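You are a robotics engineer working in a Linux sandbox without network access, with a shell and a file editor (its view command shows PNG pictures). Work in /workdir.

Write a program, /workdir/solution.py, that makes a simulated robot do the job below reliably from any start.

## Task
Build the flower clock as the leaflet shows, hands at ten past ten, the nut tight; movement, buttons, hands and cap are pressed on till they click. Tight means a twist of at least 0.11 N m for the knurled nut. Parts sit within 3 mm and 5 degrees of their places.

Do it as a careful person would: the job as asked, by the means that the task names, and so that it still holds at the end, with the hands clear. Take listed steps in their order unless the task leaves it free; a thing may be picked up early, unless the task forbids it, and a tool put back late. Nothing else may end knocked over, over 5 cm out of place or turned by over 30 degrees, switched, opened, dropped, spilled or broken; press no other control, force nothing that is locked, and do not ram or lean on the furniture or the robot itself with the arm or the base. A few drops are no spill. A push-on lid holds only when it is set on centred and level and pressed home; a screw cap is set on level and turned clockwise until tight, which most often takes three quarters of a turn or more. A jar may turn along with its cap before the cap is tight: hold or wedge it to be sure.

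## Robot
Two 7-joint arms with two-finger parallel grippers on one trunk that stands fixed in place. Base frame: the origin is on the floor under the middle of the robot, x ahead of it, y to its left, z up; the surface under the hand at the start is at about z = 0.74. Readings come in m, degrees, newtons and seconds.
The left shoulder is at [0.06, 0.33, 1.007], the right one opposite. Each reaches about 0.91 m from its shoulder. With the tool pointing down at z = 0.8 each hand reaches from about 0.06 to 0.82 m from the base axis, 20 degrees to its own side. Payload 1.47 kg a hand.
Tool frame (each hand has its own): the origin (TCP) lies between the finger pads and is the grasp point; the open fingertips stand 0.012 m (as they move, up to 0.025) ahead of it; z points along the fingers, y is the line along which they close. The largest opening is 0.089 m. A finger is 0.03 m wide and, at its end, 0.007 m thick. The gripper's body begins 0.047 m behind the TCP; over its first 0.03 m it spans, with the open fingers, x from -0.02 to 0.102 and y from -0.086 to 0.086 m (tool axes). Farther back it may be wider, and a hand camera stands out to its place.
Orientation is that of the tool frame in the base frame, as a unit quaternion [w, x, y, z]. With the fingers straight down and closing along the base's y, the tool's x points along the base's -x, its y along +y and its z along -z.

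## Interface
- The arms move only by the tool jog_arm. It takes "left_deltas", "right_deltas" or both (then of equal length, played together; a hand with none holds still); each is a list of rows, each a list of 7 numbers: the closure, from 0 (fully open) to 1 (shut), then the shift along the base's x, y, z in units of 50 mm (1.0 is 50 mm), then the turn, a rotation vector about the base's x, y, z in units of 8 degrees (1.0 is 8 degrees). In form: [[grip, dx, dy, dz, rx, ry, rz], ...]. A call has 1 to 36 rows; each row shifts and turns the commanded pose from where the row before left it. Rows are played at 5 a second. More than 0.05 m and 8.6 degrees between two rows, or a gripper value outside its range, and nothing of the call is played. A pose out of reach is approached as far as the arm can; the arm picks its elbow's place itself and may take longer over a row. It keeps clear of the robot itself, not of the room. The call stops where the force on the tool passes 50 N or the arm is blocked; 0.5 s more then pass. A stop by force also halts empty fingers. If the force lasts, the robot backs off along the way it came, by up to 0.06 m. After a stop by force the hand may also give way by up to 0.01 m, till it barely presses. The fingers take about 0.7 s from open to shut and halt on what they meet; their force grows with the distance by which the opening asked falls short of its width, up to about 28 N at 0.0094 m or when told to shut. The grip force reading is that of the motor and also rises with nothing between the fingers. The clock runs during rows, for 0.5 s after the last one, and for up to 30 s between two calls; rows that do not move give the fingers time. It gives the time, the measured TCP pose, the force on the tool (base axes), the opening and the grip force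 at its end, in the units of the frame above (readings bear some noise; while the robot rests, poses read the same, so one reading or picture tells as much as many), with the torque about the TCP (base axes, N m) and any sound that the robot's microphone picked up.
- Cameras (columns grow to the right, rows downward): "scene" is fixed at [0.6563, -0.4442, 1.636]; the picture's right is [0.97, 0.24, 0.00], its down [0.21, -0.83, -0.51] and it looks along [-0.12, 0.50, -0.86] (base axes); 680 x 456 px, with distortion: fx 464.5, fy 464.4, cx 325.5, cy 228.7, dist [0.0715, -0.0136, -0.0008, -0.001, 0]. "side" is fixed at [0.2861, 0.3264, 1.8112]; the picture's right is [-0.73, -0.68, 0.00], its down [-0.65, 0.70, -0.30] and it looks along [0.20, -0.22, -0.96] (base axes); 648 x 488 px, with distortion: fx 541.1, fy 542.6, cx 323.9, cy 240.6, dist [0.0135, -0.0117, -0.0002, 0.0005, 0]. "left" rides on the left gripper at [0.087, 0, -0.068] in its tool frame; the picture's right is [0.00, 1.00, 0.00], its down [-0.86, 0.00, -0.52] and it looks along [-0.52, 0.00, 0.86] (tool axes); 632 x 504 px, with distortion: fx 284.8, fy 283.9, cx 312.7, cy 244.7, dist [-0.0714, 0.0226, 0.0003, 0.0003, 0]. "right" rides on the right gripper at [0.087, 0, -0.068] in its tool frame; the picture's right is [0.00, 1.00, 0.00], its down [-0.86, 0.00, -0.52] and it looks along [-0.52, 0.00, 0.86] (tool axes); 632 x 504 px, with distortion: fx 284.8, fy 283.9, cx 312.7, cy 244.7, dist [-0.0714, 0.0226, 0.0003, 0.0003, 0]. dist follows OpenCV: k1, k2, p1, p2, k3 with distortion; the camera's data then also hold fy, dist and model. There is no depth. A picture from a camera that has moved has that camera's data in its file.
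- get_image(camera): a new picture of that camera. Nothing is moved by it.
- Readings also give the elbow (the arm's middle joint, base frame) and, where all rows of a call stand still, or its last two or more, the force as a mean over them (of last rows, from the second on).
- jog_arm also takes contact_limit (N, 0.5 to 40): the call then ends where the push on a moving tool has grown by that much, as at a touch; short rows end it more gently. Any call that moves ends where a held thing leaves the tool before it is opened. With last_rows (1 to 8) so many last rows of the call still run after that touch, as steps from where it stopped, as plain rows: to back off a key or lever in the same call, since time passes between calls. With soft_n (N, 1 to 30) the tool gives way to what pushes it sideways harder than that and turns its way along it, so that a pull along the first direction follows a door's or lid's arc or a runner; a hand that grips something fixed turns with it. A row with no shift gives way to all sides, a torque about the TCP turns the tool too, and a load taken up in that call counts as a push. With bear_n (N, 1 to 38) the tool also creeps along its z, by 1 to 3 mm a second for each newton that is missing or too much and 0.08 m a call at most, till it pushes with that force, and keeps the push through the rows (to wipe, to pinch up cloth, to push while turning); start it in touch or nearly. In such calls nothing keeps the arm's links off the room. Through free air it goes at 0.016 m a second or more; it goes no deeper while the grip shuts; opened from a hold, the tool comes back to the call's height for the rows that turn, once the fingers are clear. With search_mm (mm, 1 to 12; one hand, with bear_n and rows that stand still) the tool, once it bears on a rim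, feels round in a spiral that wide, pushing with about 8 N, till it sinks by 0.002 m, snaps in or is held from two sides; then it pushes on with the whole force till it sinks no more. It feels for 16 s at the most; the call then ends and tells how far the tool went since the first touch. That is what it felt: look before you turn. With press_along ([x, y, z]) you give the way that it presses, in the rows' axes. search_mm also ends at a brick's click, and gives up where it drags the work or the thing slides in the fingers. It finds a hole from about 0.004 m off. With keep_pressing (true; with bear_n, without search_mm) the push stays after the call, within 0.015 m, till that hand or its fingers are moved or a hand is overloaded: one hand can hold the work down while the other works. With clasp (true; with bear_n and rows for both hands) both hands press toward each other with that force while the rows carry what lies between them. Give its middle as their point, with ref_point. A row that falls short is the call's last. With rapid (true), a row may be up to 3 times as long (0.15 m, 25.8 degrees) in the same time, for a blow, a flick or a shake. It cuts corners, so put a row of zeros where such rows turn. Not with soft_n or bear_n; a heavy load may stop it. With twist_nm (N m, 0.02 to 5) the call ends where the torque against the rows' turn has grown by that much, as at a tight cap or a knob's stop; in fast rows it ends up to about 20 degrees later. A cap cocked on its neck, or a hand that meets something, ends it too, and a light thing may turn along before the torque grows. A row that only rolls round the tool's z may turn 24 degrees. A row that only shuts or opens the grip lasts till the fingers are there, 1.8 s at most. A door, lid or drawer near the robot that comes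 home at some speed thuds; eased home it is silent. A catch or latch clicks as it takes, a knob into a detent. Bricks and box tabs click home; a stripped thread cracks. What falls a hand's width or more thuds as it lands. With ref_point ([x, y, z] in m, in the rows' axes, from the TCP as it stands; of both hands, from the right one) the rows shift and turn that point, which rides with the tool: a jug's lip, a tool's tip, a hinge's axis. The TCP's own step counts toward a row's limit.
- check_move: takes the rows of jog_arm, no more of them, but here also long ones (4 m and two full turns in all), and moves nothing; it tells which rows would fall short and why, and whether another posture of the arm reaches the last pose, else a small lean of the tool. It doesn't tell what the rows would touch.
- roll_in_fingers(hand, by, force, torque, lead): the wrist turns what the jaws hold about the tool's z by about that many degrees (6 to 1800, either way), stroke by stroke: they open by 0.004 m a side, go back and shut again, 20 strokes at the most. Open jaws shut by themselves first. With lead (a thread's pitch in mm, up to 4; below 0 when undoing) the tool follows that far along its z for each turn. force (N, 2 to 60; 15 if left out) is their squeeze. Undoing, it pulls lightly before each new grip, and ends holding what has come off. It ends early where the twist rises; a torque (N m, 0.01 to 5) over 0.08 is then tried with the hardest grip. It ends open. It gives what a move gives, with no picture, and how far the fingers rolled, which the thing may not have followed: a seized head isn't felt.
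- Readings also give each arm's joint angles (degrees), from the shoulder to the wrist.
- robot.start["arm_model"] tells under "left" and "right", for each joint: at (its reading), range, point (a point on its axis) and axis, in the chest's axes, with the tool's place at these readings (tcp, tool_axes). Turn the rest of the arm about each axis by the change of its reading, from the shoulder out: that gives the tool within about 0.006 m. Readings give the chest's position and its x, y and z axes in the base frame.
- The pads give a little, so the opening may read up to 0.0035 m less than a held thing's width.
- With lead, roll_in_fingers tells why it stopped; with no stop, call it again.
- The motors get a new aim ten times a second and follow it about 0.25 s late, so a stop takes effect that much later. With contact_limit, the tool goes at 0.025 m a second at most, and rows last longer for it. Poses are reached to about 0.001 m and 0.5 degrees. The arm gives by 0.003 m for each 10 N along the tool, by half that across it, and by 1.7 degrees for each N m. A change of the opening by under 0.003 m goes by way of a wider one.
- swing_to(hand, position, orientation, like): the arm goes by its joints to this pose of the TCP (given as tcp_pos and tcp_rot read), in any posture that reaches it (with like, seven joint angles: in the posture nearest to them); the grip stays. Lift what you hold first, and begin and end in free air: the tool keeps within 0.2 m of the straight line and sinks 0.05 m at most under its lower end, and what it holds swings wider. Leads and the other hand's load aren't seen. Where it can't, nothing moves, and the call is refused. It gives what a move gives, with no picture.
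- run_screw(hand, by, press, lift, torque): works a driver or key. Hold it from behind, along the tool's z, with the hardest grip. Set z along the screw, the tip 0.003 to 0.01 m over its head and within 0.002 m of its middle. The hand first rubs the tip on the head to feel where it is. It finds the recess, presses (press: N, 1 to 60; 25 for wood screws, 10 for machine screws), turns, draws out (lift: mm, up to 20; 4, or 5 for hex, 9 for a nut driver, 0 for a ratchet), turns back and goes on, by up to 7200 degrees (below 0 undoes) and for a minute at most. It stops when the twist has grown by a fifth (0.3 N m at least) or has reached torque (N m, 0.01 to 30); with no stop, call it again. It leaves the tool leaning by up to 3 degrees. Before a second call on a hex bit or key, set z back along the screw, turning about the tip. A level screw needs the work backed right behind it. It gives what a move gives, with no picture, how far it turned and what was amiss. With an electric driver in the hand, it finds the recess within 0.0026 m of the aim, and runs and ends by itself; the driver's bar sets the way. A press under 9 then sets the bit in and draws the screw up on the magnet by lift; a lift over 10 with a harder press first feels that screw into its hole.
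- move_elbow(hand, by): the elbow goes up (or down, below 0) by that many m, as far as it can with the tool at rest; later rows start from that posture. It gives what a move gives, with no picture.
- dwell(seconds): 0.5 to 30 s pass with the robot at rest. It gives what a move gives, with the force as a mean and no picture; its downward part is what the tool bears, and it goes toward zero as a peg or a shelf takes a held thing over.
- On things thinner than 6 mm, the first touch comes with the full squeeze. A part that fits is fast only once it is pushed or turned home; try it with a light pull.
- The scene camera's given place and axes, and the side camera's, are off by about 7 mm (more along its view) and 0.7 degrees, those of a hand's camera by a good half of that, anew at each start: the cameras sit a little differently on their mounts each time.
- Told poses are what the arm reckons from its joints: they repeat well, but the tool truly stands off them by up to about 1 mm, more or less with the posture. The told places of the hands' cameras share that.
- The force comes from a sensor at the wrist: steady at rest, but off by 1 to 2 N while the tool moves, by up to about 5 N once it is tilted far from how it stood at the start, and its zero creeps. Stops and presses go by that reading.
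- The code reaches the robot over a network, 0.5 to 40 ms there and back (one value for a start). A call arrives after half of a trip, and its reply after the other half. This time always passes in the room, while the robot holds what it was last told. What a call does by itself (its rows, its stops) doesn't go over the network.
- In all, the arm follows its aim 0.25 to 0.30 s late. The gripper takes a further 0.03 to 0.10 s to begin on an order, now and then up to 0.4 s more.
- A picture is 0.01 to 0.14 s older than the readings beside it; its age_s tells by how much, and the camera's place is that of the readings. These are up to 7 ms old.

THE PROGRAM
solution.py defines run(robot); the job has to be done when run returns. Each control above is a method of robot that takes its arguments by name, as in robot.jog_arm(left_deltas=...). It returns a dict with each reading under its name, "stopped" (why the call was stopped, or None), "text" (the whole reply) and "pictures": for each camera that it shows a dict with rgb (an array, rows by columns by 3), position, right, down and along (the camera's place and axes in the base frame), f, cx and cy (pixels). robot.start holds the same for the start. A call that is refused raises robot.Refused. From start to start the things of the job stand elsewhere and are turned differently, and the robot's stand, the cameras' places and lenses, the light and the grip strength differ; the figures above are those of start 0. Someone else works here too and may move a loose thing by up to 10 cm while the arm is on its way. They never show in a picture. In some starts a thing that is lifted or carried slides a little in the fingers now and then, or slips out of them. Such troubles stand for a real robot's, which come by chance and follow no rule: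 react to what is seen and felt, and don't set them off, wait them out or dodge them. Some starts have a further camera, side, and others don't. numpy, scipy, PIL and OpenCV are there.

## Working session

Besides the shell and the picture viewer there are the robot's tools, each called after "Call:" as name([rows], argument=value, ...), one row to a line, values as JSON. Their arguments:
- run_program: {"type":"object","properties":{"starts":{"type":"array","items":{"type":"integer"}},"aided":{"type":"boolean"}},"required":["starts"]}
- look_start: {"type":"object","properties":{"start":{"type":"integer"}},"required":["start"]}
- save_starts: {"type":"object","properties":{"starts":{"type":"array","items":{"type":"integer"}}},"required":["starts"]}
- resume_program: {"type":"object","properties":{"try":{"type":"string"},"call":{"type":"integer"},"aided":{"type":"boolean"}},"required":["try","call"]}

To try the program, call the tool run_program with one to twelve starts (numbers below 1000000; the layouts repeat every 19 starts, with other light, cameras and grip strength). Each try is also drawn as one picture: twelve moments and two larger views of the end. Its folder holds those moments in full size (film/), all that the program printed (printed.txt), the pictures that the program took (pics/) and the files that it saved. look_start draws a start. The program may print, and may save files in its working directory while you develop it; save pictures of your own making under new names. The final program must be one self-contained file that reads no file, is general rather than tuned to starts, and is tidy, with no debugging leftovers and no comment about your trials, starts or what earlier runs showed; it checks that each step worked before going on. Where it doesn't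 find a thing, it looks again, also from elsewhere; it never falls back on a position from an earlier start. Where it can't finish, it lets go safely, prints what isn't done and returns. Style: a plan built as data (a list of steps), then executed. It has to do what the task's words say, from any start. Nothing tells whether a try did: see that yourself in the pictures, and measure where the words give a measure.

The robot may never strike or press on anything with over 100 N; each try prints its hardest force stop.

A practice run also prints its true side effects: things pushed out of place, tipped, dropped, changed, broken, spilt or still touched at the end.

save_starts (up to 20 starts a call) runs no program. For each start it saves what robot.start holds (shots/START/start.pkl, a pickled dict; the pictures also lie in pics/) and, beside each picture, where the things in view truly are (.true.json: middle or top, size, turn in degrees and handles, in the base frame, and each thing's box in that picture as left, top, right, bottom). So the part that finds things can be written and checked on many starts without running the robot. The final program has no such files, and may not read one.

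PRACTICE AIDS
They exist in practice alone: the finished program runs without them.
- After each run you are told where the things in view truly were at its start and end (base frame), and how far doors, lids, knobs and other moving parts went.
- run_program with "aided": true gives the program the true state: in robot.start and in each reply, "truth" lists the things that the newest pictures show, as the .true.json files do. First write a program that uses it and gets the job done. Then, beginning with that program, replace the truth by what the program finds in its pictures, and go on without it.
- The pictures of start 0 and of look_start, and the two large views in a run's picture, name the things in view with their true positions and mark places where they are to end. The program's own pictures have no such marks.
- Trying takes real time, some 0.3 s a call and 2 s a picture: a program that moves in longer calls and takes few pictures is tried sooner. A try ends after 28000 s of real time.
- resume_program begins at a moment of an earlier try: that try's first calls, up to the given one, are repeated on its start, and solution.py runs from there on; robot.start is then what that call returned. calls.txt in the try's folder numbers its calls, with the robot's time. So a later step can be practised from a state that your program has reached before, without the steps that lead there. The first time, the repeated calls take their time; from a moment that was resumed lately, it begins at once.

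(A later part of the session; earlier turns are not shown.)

```bash
cd /workdir && ls -la . src
```

```text
.:
total 184
drwxr-xr-x  9 agent agent 4096 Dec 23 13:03 .
drwxr-xr-x 22 root  root  4096 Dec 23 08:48 ..
drwxr-xr-x  2 agent agent 4096 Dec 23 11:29 __pycache__
-rw-r--r--  1 agent agent 2790 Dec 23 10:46 dev.py
-rw-r--r--  1 agent agent 3124 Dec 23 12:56 dims.py
-rw-r--r--  1 agent agent 6036 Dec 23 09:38 fitdev.py
-rw-r--r--  1 agent agent 1560 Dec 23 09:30 geo.py
-rw-r--r--  1 agent agent 1990 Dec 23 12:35 lab.py
-rw-r--r--  1 agent agent  669 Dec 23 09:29 mont.py
drwxr-xr-x  2 agent agent 4096 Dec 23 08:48 pics
drwxr-xr-x 26 agent agent 4096 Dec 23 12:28 runs
drwxr-xr-x 21 agent agent 4096 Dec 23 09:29 shots
-rw-r--r--  1 agent agent 1948 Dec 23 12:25 solution.py
drwxr-xr-x  2 agent agent 4096 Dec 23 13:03 src
drwxr-xr-x  3 agent agent 4096 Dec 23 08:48 start0
-rw-r--r--  1 agent agent 1867 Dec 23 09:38 t1.py
-rw-r--r--  1 agent agent 1095 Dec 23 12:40 t10.py
-rw-r--r--  1 agent agent 1601 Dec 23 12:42 t11.py
-rw-r--r--  1 agent agent 1021 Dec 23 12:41 t12.py
-rw-r--r--  1 agent agent  767 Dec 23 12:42 t13.py
-rw-r--r--  1 agent agent  341 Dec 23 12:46 t14.py
-rw-r--r--  1 agent agent  954 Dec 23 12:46 t15.py
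-rw-r--r--  1 agent agent 2800 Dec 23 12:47 t16.py
-rw-r--r--  1 agent agent  881 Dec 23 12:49 t17.py
-rw-r--r--  1 agent agent  756 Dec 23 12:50 t18.py
-rw-r--r--  1 agent agent  817 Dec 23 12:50 t19.py
-rw-r--r--  1 agent agent 1373 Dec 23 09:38 t2.py
-rw-r--r--  1 agent agent 3480 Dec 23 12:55 t20.py
-rw-r--r--  1 agent agent  537 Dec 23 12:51 t21.py
-rw-r--r--  1 agent agent 1032 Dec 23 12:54 t22.py
-rw-r--r--  1 agent agent  481 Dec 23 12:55 t23.py
-rw-r--r--  1 agent agent 1032 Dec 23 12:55 t24.py
-rw-r--r--  1 agent agent 1762 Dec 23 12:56 t25.py
-rw-r--r--  1 agent agent 2937 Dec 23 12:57 t26.py
-rw-r--r--  1 agent agent 1634 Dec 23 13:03 t27.py
-rw-r--r--  1 agent agent 1494 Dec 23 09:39 t3.py
-rw-r--r--  1 agent agent 3026 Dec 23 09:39 t4.py
-rw-r--r--  1 agent agent  809 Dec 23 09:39 t5.py
-rw-r--r--  1 agent agent  534 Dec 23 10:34 t6.py
-rw-r--r--  1 agent agent 1055 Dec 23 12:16 t7.py
-rw-r--r--  1 agent agent  877 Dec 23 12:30 t8.py
-rw-r--r--  1 agent agent 1268 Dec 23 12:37 t9.py
drwxr-xr-x  2 agent agent 4096 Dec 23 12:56 v

src:
total 52
drwxr-xr-x 2 agent agent  4096 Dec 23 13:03 .
drwxr-xr-x 9 agent agent  4096 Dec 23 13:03 ..
-rw-r--r-- 1 agent agent  2769 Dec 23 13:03 a_head.py
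-rw-r--r-- 1 agent agent 11852 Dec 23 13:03 b_view.py
-rw-r--r-- 1 agent agent  5320 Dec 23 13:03 c_parts.py
-rw-r--r-- 1 agent agent  2725 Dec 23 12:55 d_gripper.py
-rw-r--r-- 1 agent agent 12339 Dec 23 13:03 e_scene.py
```

```bash
cd /workdir && cat src/a_head.py src/b_view.py
```

```text
"""Builds the flower clock: movement, washers, dial, nut, twelve buttons, two hands and the cap.

Every part is found with the hand cameras by fitting its known shape to the edges in the pictures.
The job is a list of steps (make_plan); each step is carried out, checked and, if need be, repeated.
Lengths are in metres, angles in degrees, forces in newtons.
"""
from dataclasses import dataclass
from functools import cached_property

import cv2
import numpy as np
from scipy.spatial.transform import Rotation

MM = 0.001
UP = np.array([0.0, 0.0, 1.0])


# ---------------------------------------------------------------- geometry

def unit(v):
    v = np.asarray(v, float)
    return v / max(np.linalg.norm(v), 1e-12)


def wrap(angle):
    return (angle + 180.0) % 360.0 - 180.0


def heading(angle):
    return np.array([np.cos(np.radians(angle)), np.sin(np.radians(angle)), 0.0])


def azimuth(v):
    return float(np.degrees(np.arctan2(v[1], v[0])))


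def flat(v):
    return float(np.hypot(v[0], v[1]))


def turn(rotation_vector):
    return Rotation.from_rotvec(rotation_vector, degrees=True).as_matrix()


def turn_of(matrix):
    return Rotation.from_matrix(matrix).as_rotvec(degrees=True)


class Pose:
    """A rigid frame: origin p, axes in the columns of R."""

    def __init__(self, p=(0, 0, 0), R=None):
        self.p = np.array(p, float)
        self.R = np.eye(3) if R is None else np.array(R, float)

    @classmethod
    def level(cls, p, yaw=0.0):
        return cls(p, turn(UP * yaw))

    def __call__(self, points):
        return np.asarray(points, float) @ self.R.T + self.p

    def __mul__(self, other):
        return Pose(self(other.p), self.R @ other.R)

    def inverse(self):
        return Pose(-self.R.T @ self.p, self.R.T)

    def shifted(self, by):
        return Pose(self.p + by, self.R)

    def nudged(self, step):
        """Shifted by step[:3] and turned about its origin by step[3:], both in the outer axes."""
        return Pose(self.p + step[:3], turn(step[3:]) @ self.R)

    @property
    def yaw(self):
        return azimuth(self.R[:, 0])

    @property
    def tilt(self):
        return float(np.degrees(np.arccos(np.clip(self.R[2, 2], -1, 1))))


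def circle(radius, z=0.0, centre=(0, 0), count=72):
    a = np.linspace(0, 2 * np.pi, count, endpoint=False)
    return np.c_[centre[0] + radius * np.cos(a), centre[1] + radius * np.sin(a), np.full(count, z)]


def lathe(profile, centre=(0, 0), count=72):
    """Points of a round body; profile lists (radius, height) in mm."""
    return np.vstack([circle(r * MM, z * MM, centre, count) for r, z in profile])


def box(xs, ys, zs):
    """Corners of a box whose bounds are given in mm."""
    return np.array([(x, y, z) for x in xs for y in ys for z in zs]) * MM


# ---------------------------------------------------------------- pictures

MAT_RGB = np.array([85.0, 115.0, 99.0])
COLOURS = {  # ranges of hue, saturation and value, in a picture scaled so that the mat has MAT_RGB
    "mat": (138, 168, 0.16, 0.5, 0.1, 9), "dark": (0, 360, 0, 0.16, 0, 0.44), "red": (-10, 11, 0.4, 1, 0.25, 9),
    "wood": (22, 34, 0.3, 0.65, 0.2, 9), "brass": (35, 52, 0.42, 1, 0.15, 9), "yellow": (39, 66, 0.28, 1, 0.2, 9),
    "purple": (252, 295, 0.13, 1, 0.15, 9), "pink": (322, 358, 0.12, 0.4, 0.35, 9), "blue": (192, 230, 0.15, 1, 0.2, 9),
    "brown": (6, 23, 0.14, 0.45, 0.15, 0.65), "green": (100, 136, 0.16, 0.6, 0.15, 0.7),
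    "cream": (20, 80, 0.055, 0.25, 0.45, 9), "glare": (0, 360, 0, 0.4, 0.9, 9), "white": (0, 360, 0, 0.17, 0.55, 9),
    "pansy": (-70, 33, 0.18, 0.55, 0.2, 9), "slate": (195, 320, 0.04, 0.25, 0.25, 9), "rose": (300, 348, 0.2, 1, 0.2, 9),
}


class View:
    """One picture with the pose of its camera, and a mask of what is hidden in it."""

    def __init__(self, picture, correction=Pose()):
        self.rgb = np.ascontiguousarray(picture["rgb"])
        u, _, vt = np.linalg.svd(np.array([picture["right"], picture["down"], picture["along"]]).T)
        self.told = Pose(picture["position"], u @ vt)
        self.camera = self.told * correction
        self.focal = np.array([picture["f"], picture.get("fy", picture["f"])])
        self.centre = np.array([picture["cx"], picture["cy"]])
        self.distortion = np.array(picture.get("dist", np.zeros(5)), float)
        self.smooth = cv2.GaussianBlur(self.rgb.astype(np.float32), (0, 0), 0.7)
        self.hidden = np.zeros(self.rgb.shape[:2], np.uint8)
        self.colour_masks = {}

    @cached_property
    def hsv(self):
        hue, saturation, value = cv2.split(cv2.cvtColor(self.smooth[::4, ::4] / 255, cv2.COLOR_RGB2HSV))
        mat = self.smooth[::4, ::4][(abs(hue - 147) < 33) & (saturation > 0.17) & (value > 0.15)]
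        gain = MAT_RGB / np.median(mat, axis=0) if len(mat) > 150 else 1.0
        return cv2.cvtColor((self.smooth * gain / 255).astype(np.float32), cv2.COLOR_RGB2HSV)

    @cached_property
    def gradient(self):
        shade = np.log(self.smooth + 25)
        return np.dstack([cv2.Sobel(shade, cv2.CV_32F, dx, 1 - dx) / 8 for dx in (1, 0)])

    def coloured(self, names):
        """A mask of the pixels that have one of the colours, given as words."""
        if names not in self.colour_masks:
            mask = np.zeros_like(self.hidden)
            for name in names.split():
                low, high = np.array(COLOURS[name][::2], float), np.array(COLOURS[name][1::2], float)
                mask |= cv2.inRange(self.hsv, low, high) | cv2.inRange(self.hsv, low + (360, 0, 0), high + (360, 0, 0))
            self.colour_masks[names] = mask & 1
        return self.colour_masks[names]

    def scale(self, point):
        """Pixels per metre at a point."""
        return self.focal[0] / max((point - self.camera.p) @ self.camera.R[:, 2], 0.02)

    def project(self, points):
        """Pixels of points; those behind the camera or far to its side land outside the picture."""
        q = (np.asarray(points, float) - self.camera.p) @ self.camera.R
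        depth = np.maximum(q[..., 2], 1e-3)
        x, y = q[..., 0] / depth, q[..., 1] / depth
        k1, k2, p1, p2, k3 = self.distortion
        r = np.minimum(x * x + y * y, 3.0)
        bent = [x * k + 2 * p1 * x * y + p2 * (r + 2 * x * x), y * k + p1 * (r + 2 * y * y) + 2 * p2 * x * y]
        return np.clip(np.stack(bent, -1), -20, 20) * self.focal + self.centre

    def on_plane(self, pixel, point, normal=UP):
        """Where a pixel's ray meets the plane through a point."""
        plain = (np.array(pixel, float).reshape(1, 1, 2) - self.centre) / self.focal
        ray = self.camera.R @ np.append(cv2.undistortPoints(plain, np.eye(3), self.distortion), 1.0)
        return self.camera.p + ray * ((point - self.camera.p) @ normal) / (ray @ normal)

    def shows(self, pixels, hidden=None):
        """Which of the pixels lie inside the picture and are not hidden."""
        hidden = self.hidden if hidden is None else hidden
        column, row = np.moveaxis(np.round(pixels).astype(int), -1, 0)
        inside = (column > 3) & (row > 3) & (column < hidden.shape[1] - 4) & (row < hidden.shape[0] - 4)
        return inside & (hidden[row * inside, column * inside] == 0)

    def cover(self, mask, solid, margin):
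        """Marks in mask what a convex solid hides, widened by margin pixels."""
        hull = cv2.convexHull(np.round(self.project(solid) * 8).astype(np.int32))
        cv2.fillConvexPoly(mask, hull, 1, shift=3)
        cv2.polylines(mask, [hull], True, 1, 2 * margin + 1, shift=3)

    def mask(self, solids, margin=0):
        mask = np.zeros_like(self.hidden)
        for solid in solids:
            self.cover(mask, solid, margin)
        return mask

    def outline(self, solids, behind=()):
        """Points on the outlines of convex solids (listed from front to back) that are not hidden
        behind other solids, their pixels, and the outward normals there."""
        hidden = self.hidden | self.mask(behind, 2)
        found = [(np.zeros((0, 3)), np.zeros((0, 2)), np.zeros((0, 2)))]
        for solid in solids:
            q = (solid - self.camera.p) @ self.camera.R
            if q[:, 2].min() < 0.02:
                continue
            plain = (q[:, :2] / q[:, 2:] * self.focal).astype(np.float32)
            a = cv2.convexHull(plain, returnPoints=False).ravel()
            b = np.roll(a, -1)
            lengths = np.maximum(np.linalg.norm(plain[b] - plain[a], axis=1), 1e-6)
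            ends = np.cumsum(lengths)
            count = int(np.clip(ends[-1] / 2, 8, 300))
            along = (np.arange(count) + 0.5) * ends[-1] / count
            k = np.minimum(np.searchsorted(ends, along), len(a) - 1)
            side = solid[b[k]] - solid[a[k]]
            points = solid[b[k]] - side * ((ends[k] - along) / lengths[k])[:, None]
            pixels = self.project(points)
            tangents = self.project(points + 0.01 * side) - pixels
            normals = tangents[:, ::-1] * [1, -1] / np.maximum(np.linalg.norm(tangents, axis=1), 1e-9)[:, None]
            seen = self.shows(pixels, hidden)
            found.append((points[seen], pixels[seen], normals[seen]))
            self.cover(hidden, solid, 1)
        return [np.vstack(column) for column in zip(*found)]

    def edges(self, pixels, normals, reach):
        """Along each normal: the distance to the likeliest edge, its contrast, and whether it gets brighter."""
        t = np.arange(-reach - 1.5, reach + 1.6, 0.5)
        profile = sample(self.smooth, pixels[:, None] + normals[:, None] * t[:, None], cv2.INTER_CUBIC)
        change = profile[:, 2:] - profile[:, :-2]
        slope, t = np.linalg.norm(change, axis=2), t[1:-1]
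        peak = (slope[:, 1:-1] >= slope[:, :-2]) & (slope[:, 1:-1] >= slope[:, 2:])
        merit = peak * np.sqrt(slope[:, 1:-1]) * np.exp(-(t[1:-1] / reach) ** 2)
        i, k = np.arange(len(pixels)), merit.argmax(1) + 1
        before, top, after = slope[i, k - 1], slope[i, k], slope[i, k + 1]
        distance = t[k] + np.clip(0.25 * (before - after) / np.minimum(before - 2 * top + after, -1e-6), -0.5, 0.5)
        return distance, top * (merit.max(1) > 0), np.sign(change[i, k].sum(1))

    def best_shift(self, pixels, normals, radius):
        """The shift of an outline, up to radius pixels, that lays most of it on edges; and how much (0 to 1)."""
        every = slice(None, None, 1 + len(pixels) // 160)
        pixels, normals = pixels[every], normals[every].astype(np.float32)
        steps = np.arange(-radius, radius + 1)
        shifts = np.stack(np.meshgrid(steps, steps), -1).reshape(-1, 2)
        moved = np.clip(np.round(pixels).astype(int) + shifts[:, None], 0, np.array(self.hidden.shape[::-1]) - 1)
        g = self.gradient[moved[..., 1], moved[..., 0]]
        across = np.linalg.norm(g[..., :3] * normals[:, :1] + g[..., 3:] * normals[:, 1:], axis=2)
        along = np.linalg.norm(g[..., :3] * normals[:, 1:] - g[..., 3:] * normals[:, :1], axis=2)
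        excess = np.maximum(across - 1.5 * along, 0)
        score = (excess / (excess + 0.06)).mean(1)
        best = np.argmax(score * (1 - 0.1 * (shifts ** 2).sum(1) / max(radius, 1) ** 2))
        return shifts[best], float(score[best])


def sample(image, pixels, how=cv2.INTER_LINEAR):
    pixels = np.asarray(pixels, np.float32)
    return cv2.remap(image, pixels[..., 0], pixels[..., 1], how, borderMode=cv2.BORDER_REPLICATE)


class Fit:
    """The pose at which a shape's outlines lie on the edges of the views, near a guess.

    spread gives the guess's doubt: three lengths and three angles along the given axes.
    support is the share of the visible outline that found an edge, count its number of points.
    """

    def __init__(self, views, shape, guess, spread, axes=np.eye(3), behind=(), reaches=(4, 3, 2, 2, 1.5)):
        scale = np.zeros((7, 7))
        scale[:3, :3], scale[3:6, 3:6], scale[6, 6] = axes * spread[:3], axes * spread[3:], 0.3
        state = np.zeros(7)
        self.pose, self.support, self.count, self.covariance = guess, 0.0, 0, scale[:6] @ scale[:6].T
        for reach in reaches:
            rows, misses, weights = self.measure(views, [self.pose(solid) for solid in shape], behind, reach)
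            if len(misses) < 8:
                self.support = 0.0
                return
            slope = rows @ scale
            misses = misses + slope[:, :6] @ state[:6]
            for _ in range(5):
                w = weights / (1 + ((misses - slope @ state) / (0.25 * reach)) ** 2) / 0.6 ** 2
                normal = slope.T @ (slope * w[:, None]) + np.eye(7)
                state = np.linalg.solve(normal, slope.T @ (w * misses))
            self.pose = guess.nudged((scale @ state)[:6])
            self.support = float(np.mean((np.abs(misses - slope @ state) < 0.8) & (weights > 0.2)))
            self.count = len(misses)
            self.covariance = scale[:6] @ np.linalg.solve(normal, scale[:6].T)
            self.bloom = state[6] * 0.3

    def measure(self, views, solids, behind, reach):
        """For each outline point: how a shift, a turn and the bloom of bright areas move it across
        the outline, how far the edge lies from it, and how much that edge counts."""
        rows, misses, weights = [np.zeros((0, 7))], [np.zeros(0)], [np.zeros(0)]
        for view in views:
            points, pixels, normals = view.outline(solids, behind)
            if len(points) == 0:
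                continue
            distance, contrast, brighter = view.edges(pixels, normals, reach)
            shift = np.stack([((view.project(points + 1e-5 * e) - pixels) * normals).sum(1) / 1e-5
                              for e in np.eye(3)], 1)
            rows.append(np.c_[shift, np.radians(np.cross(points - self.pose.p, shift)), -brighter])
            misses.append(distance)
            weights.append(np.clip((contrast - 2) / 12, 0, 1))
        return np.vstack(rows), np.concatenate(misses), np.concatenate(weights)


def roughly(view, shape, guesses, radius, behind=(), normal=UP):
    """Of the guesses, each shifted across normal by up to radius pixels, the one that lies best on edges."""
    best, best_score = guesses[0], 0.0
    for guess in guesses:
        points, pixels, normals = view.outline([guess(solid) for solid in shape], behind)
        if len(points) < 8:
            continue
        shift, score = view.best_shift(pixels, normals, radius)
        if score > best_score:
            middle = points.mean(0)
            moved = view.on_plane(view.project(middle) + shift, middle, normal)
            best, best_score = guess.shifted(moved - middle), score
    return best, best_score
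```

```bash
cd /workdir && cat src/c_parts.py src/d_gripper.py
```

```text
# ---------------------------------------------------------------- the parts

@dataclass(eq=False)
class Kind:
    """What a part looks like. Its origin is the middle of its underside; the dial's lies in its face."""
    name: str
    shape: list                 # convex solids from front to back
    paint: list                 # (points on its top, the colours they have)
    mark: str                   # the colour by which it is first spotted ...
    mark_size: float            # ... the length of that spot ...
    mark_at: tuple              # ... and its place on the part
    radius: float               # half its width where it is gripped
    height: float
    round: bool = True
    underside: str = ""         # for a part that can lie on its side or back: the colour underneath


def on_dial(hour, radius, z=0.0):
    """A point at an hour mark, in the dial's frame (x toward twelve, z up from the face)."""
    return heading(-30.0 * hour) * radius + UP * z


def ring(radius, z, x=0.0):
    return circle(radius * MM, z * MM, (x * MM, 0), 16)


def round_part(name, profile, hole, paint, mark, underside=""):
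    radius, height = max(r for r, _ in profile), profile[-1][1]
    shape = ([lathe([(hole, height)], count=24)] if hole else []) + [lathe(profile, count=36)]
    return Kind(name, shape, [(ring(r, height), colours) for r, colours in paint], mark, 2 * radius * MM,
                (0, 0, 0.8 * height * MM), radius * MM, height * MM, underside=underside)


def button(colour, flower):
    kind = round_part(colour + " button", [(11.9, 0), (11.9, 9.2), (11.6, 9.9), (10.9, 10.2)], 0,
                      [(10.4, colour), (5, flower)], colour, underside=colour)
    kind.shape.insert(0, lathe([(11.6, 9.9)], count=36))
    return kind


def clock_hand(name, colour, hole, blade):
    outline = np.array([(x, side * y, 2.5) for x, y in blade for side in (1, -1)]) * MM
    shape = [lathe([(hole, 4.8)], count=16), lathe([(7.05, 4.8)], count=32), outline,
             lathe([(7.05, 0), (7.05, 4.8)], count=32)]
    length = blade[-1][0]
    paint = [(box(np.linspace(0.3, 0.7, 6) * length, (-2, 2), (2.5,)), colour), (ring(4.8, 4.8), colour + " dark")]
    return Kind(name, shape, paint, colour, length * MM, (0.38 * length * MM, 0, 3 * MM), 7.05 * MM, 4.8 * MM, False)


PEG_CIRCLE, PEG_HEIGHT = 72 * MM, 3.7 * MM
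PEGS = [lathe([(3, 0), (3, 2.8), (2.1, 3.7)], on_dial(hour, PEG_CIRCLE), 16) for hour in range(12)]
DIAL_PRINT = [np.array([(56, 0, 0), (38, 8, 0), (38, -8, 0)]) * MM] + [
    Pose.level((0, 0, 0), 30 * hour)(box((47, 55), (-0.8, 0.8), (0,))) for hour in range(1, 12)]
DIAL = Kind("dial", PEGS + DIAL_PRINT + [lathe([(4.15, 0)], count=24), lathe([(95, 0), (95, -6.6)], count=144)],
            [(ring(89, 0), "cream glare"), (ring(2.5, 0, 44), "red")], "red", 18 * MM, (44 * MM, 0, 0),
            95 * MM, 0.0, False)
CASE = Kind("case",
            [box((28.65, 33.85), (-9, 9), (13.4,)), box((-28.65, 28.65), (-28.65, 28.65), (13.4,)),
             box((-33.85, 33.85), (-33.85, 33.85), (13.4,)), box((66, 76.5), (-12.9, 12.9), (25,)),
             lathe([(70.1, 25)], count=16), lathe([(78, 0), (78, 25)], count=144),
             lathe([(6, 1.8)], (0.1102, 0), 24), lathe([(10.95, 1.8)], (0.1102, 0), 36),
             box((78, 99), (-6.7, 6.7), (1.8,))],
            [(ring(74, 25), "wood"), (ring(8.5, 1.8, 110.2), "brass yellow glare")], "wood", 156 * MM,
            (0, 0, 15 * MM), 78 * MM, 25 * MM, False)
SHAFT = [lathe([(r, low), (r, high)], count=16)
         for r, low, high in [(1, 44.5, 49.3), (1.6, 39, 44.5), (2.3, 30, 39), (4, 14.1, 29.3)]]
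MOVEMENT = Kind("movement", SHAFT + [box((-28, 28), (-28, 28), (14.1,)), box((28, 40), (-8, 8), (0, 11.5)),
                                     box((-28, 28), (-28, 28), (0, 14.1))],
                [(ring(21, 14.1), "dark white"), (ring(3, 11.5, 35), "red")], "red", 18 * MM, (34 * MM, 0, 9 * MM),
                28 * MM, 14.1 * MM, False)
RUBBER_WASHER = round_part("rubber washer", [(13, 0), (13, 1.8)], 4.33, [(7, "dark"), (10.5, "dark")], "dark")
BRASS_WASHER = round_part("brass washer", [(11, 0), (11, 1.6)], 4.33, [(7.5, "brass yellow glare")], "brass yellow")
NUT = round_part("nut", [(12.37, 0), (12.37, 8)], 4.05, [(6.5, "brass yellow glare")], "brass yellow", "brass")
CAP = round_part("cap", [(6.3, 0), (6.3, 8), (5.85, 9.15), (4.8, 9.6)], 0, [(3, "brass yellow glare")],
                 "brass yellow", "brass")
BUTTONS = [button("purple", "white cream glare"), button("yellow", "pansy"), button("pink", "slate"),
           button("blue", "rose")]
HOUR_HAND = clock_hand("hour hand", "brown", 2.49, [(7, 2.95), (16, 6.95), (25.9, 5.6), (40.1, 0)])
MINUTE_HAND = clock_hand("minute hand", "green", 1.86, [(7, 2.6), (22.9, 5.46), (36.7, 4.36), (56.2, 0)])
KINDS = [DIAL, CASE, MOVEMENT, *BUTTONS, NUT, BRASS_WASHER, RUBBER_WASHER, HOUR_HAND, MINUTE_HAND, CAP]

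# The work board; its origin is the middle of the mat, x points to the rail.
BOARD_THICKNESS = 9 * MM
MAT = box((-160, 160), (-420, 420), (0,))
RAIL = box((151, 159), (-420, 420), (0, 22))
FIXTURES = [RAIL, lathe([(52, 0), (52, 17)], (0, 0.3))] + [
    box((x - 16, x + 16), (140, 150), (0, 8)) for x in (-120, -60)] + [
    box((40, 135), (y - 4, y + 4), (0, 8)) for y in (-275, -310)]
DIAL_ON_STAND, DIAL_ON_CASE = 30.5 * MM, 32 * MM


# ---------------------------------------------------------------- the gripper

OPEN = 88.8 * MM
CAMERA_MOUNT = Pose((0.0864, 0, -0.068), turn((0, -31.12, 0)) @ turn((0, 0, 90)))


def tip_reach(width):
    """How far the fingertips stand ahead of the TCP; they swing forward as they close."""
    return 55 * MM * np.cos(np.arcsin((35.465 * MM - (OPEN - width) / 2) / (55 * MM))) - 30.04 * MM


def pointing_down(yaw, lean=0.0):
    """Tool axes with the camera looking toward yaw; a positive lean raises the camera's side."""
    return turn(UP * yaw) @ turn((0, 180 + lean, 0))


def slab(half_width, ys, zs, corner):
    """A plate across y with rounded corners; sizes in mm."""
    arc = [(corner * (np.cos(a) - 1), corner * (np.sin(a) - 1)) for a in np.radians([0, 22.5, 45, 67.5, 90])]
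    return np.array([(side * (half_width + x), y, end) for side in (1, -1) for y in ys
                     for x, z in arc for end in (zs[0] - z, zs[1] + z)]) * MM


FINGER = [slab(14.85, (0.05, 1.7), (-40.7, -1.35), 3.5), slab(16.87, (1.7, 6.07), (-41.7, -1.67), 3.7),
          box((-9.1, 9.1), (6.07, 12.8), (-46, -13.4))]


def both_sides(solids, width):
    return [(solid + (0.3 * MM, width / 2, tip_reach(width))) * (1, side, 1) for side in (1, -1) for solid in solids]


def linkage(width):
    """Solids, in the tool's frame, that enclose what the hand's camera sees behind the fingers."""
    knuckle = box((-16, 17), (4, 19), (-41, -52)) + (0, width / 2, tip_reach(width))
    link = np.vstack([knuckle, box((-16, 17), (9, 66), (-58, -62))])
    return [link, link * (1, -1, 1), box((-20, 20), (-70, 70), (-45, -60))]


def camera_correction(view, level):
    """Where a hand's camera truly sits, relative to its told place, or None if the fingers are unclear.

    The seen pose of a level thing gives the camera's tilt; the open fingers give the rest.
    """
    view.camera = Pose(view.camera.p, turn(np.degrees(np.cross(level.R[:, 2], UP))) @ view.camera.R)
    fingers, along = both_sides(FINGER, view.width), view.camera.R[:, 2]
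    view.hidden = view.mask([view.tool(solid) for solid in linkage(view.width)], 12)
    guesses = [view.tool.shifted(along * depth * MM) for depth in range(-14, 15, 2)]
    seen = roughly(view, fingers, guesses, 24, normal=along)[0]
    for rim in (9, 5, 5):
        inside = cv2.erode(view.mask([seen(solid) for solid in fingers]), np.ones((rim, rim), np.uint8))
        view.hidden = inside | view.mask([seen(solid) for solid in linkage(view.width)], 2)
        fit = Fit([view], fingers, Pose(seen.p, view.tool.R), [3 * MM] * 3 + [0.01, 0.01, 0.5])
        seen = fit.pose
    return view.told.inverse() * view.tool * seen.inverse() * view.camera if fit.support > 0.7 else None
```

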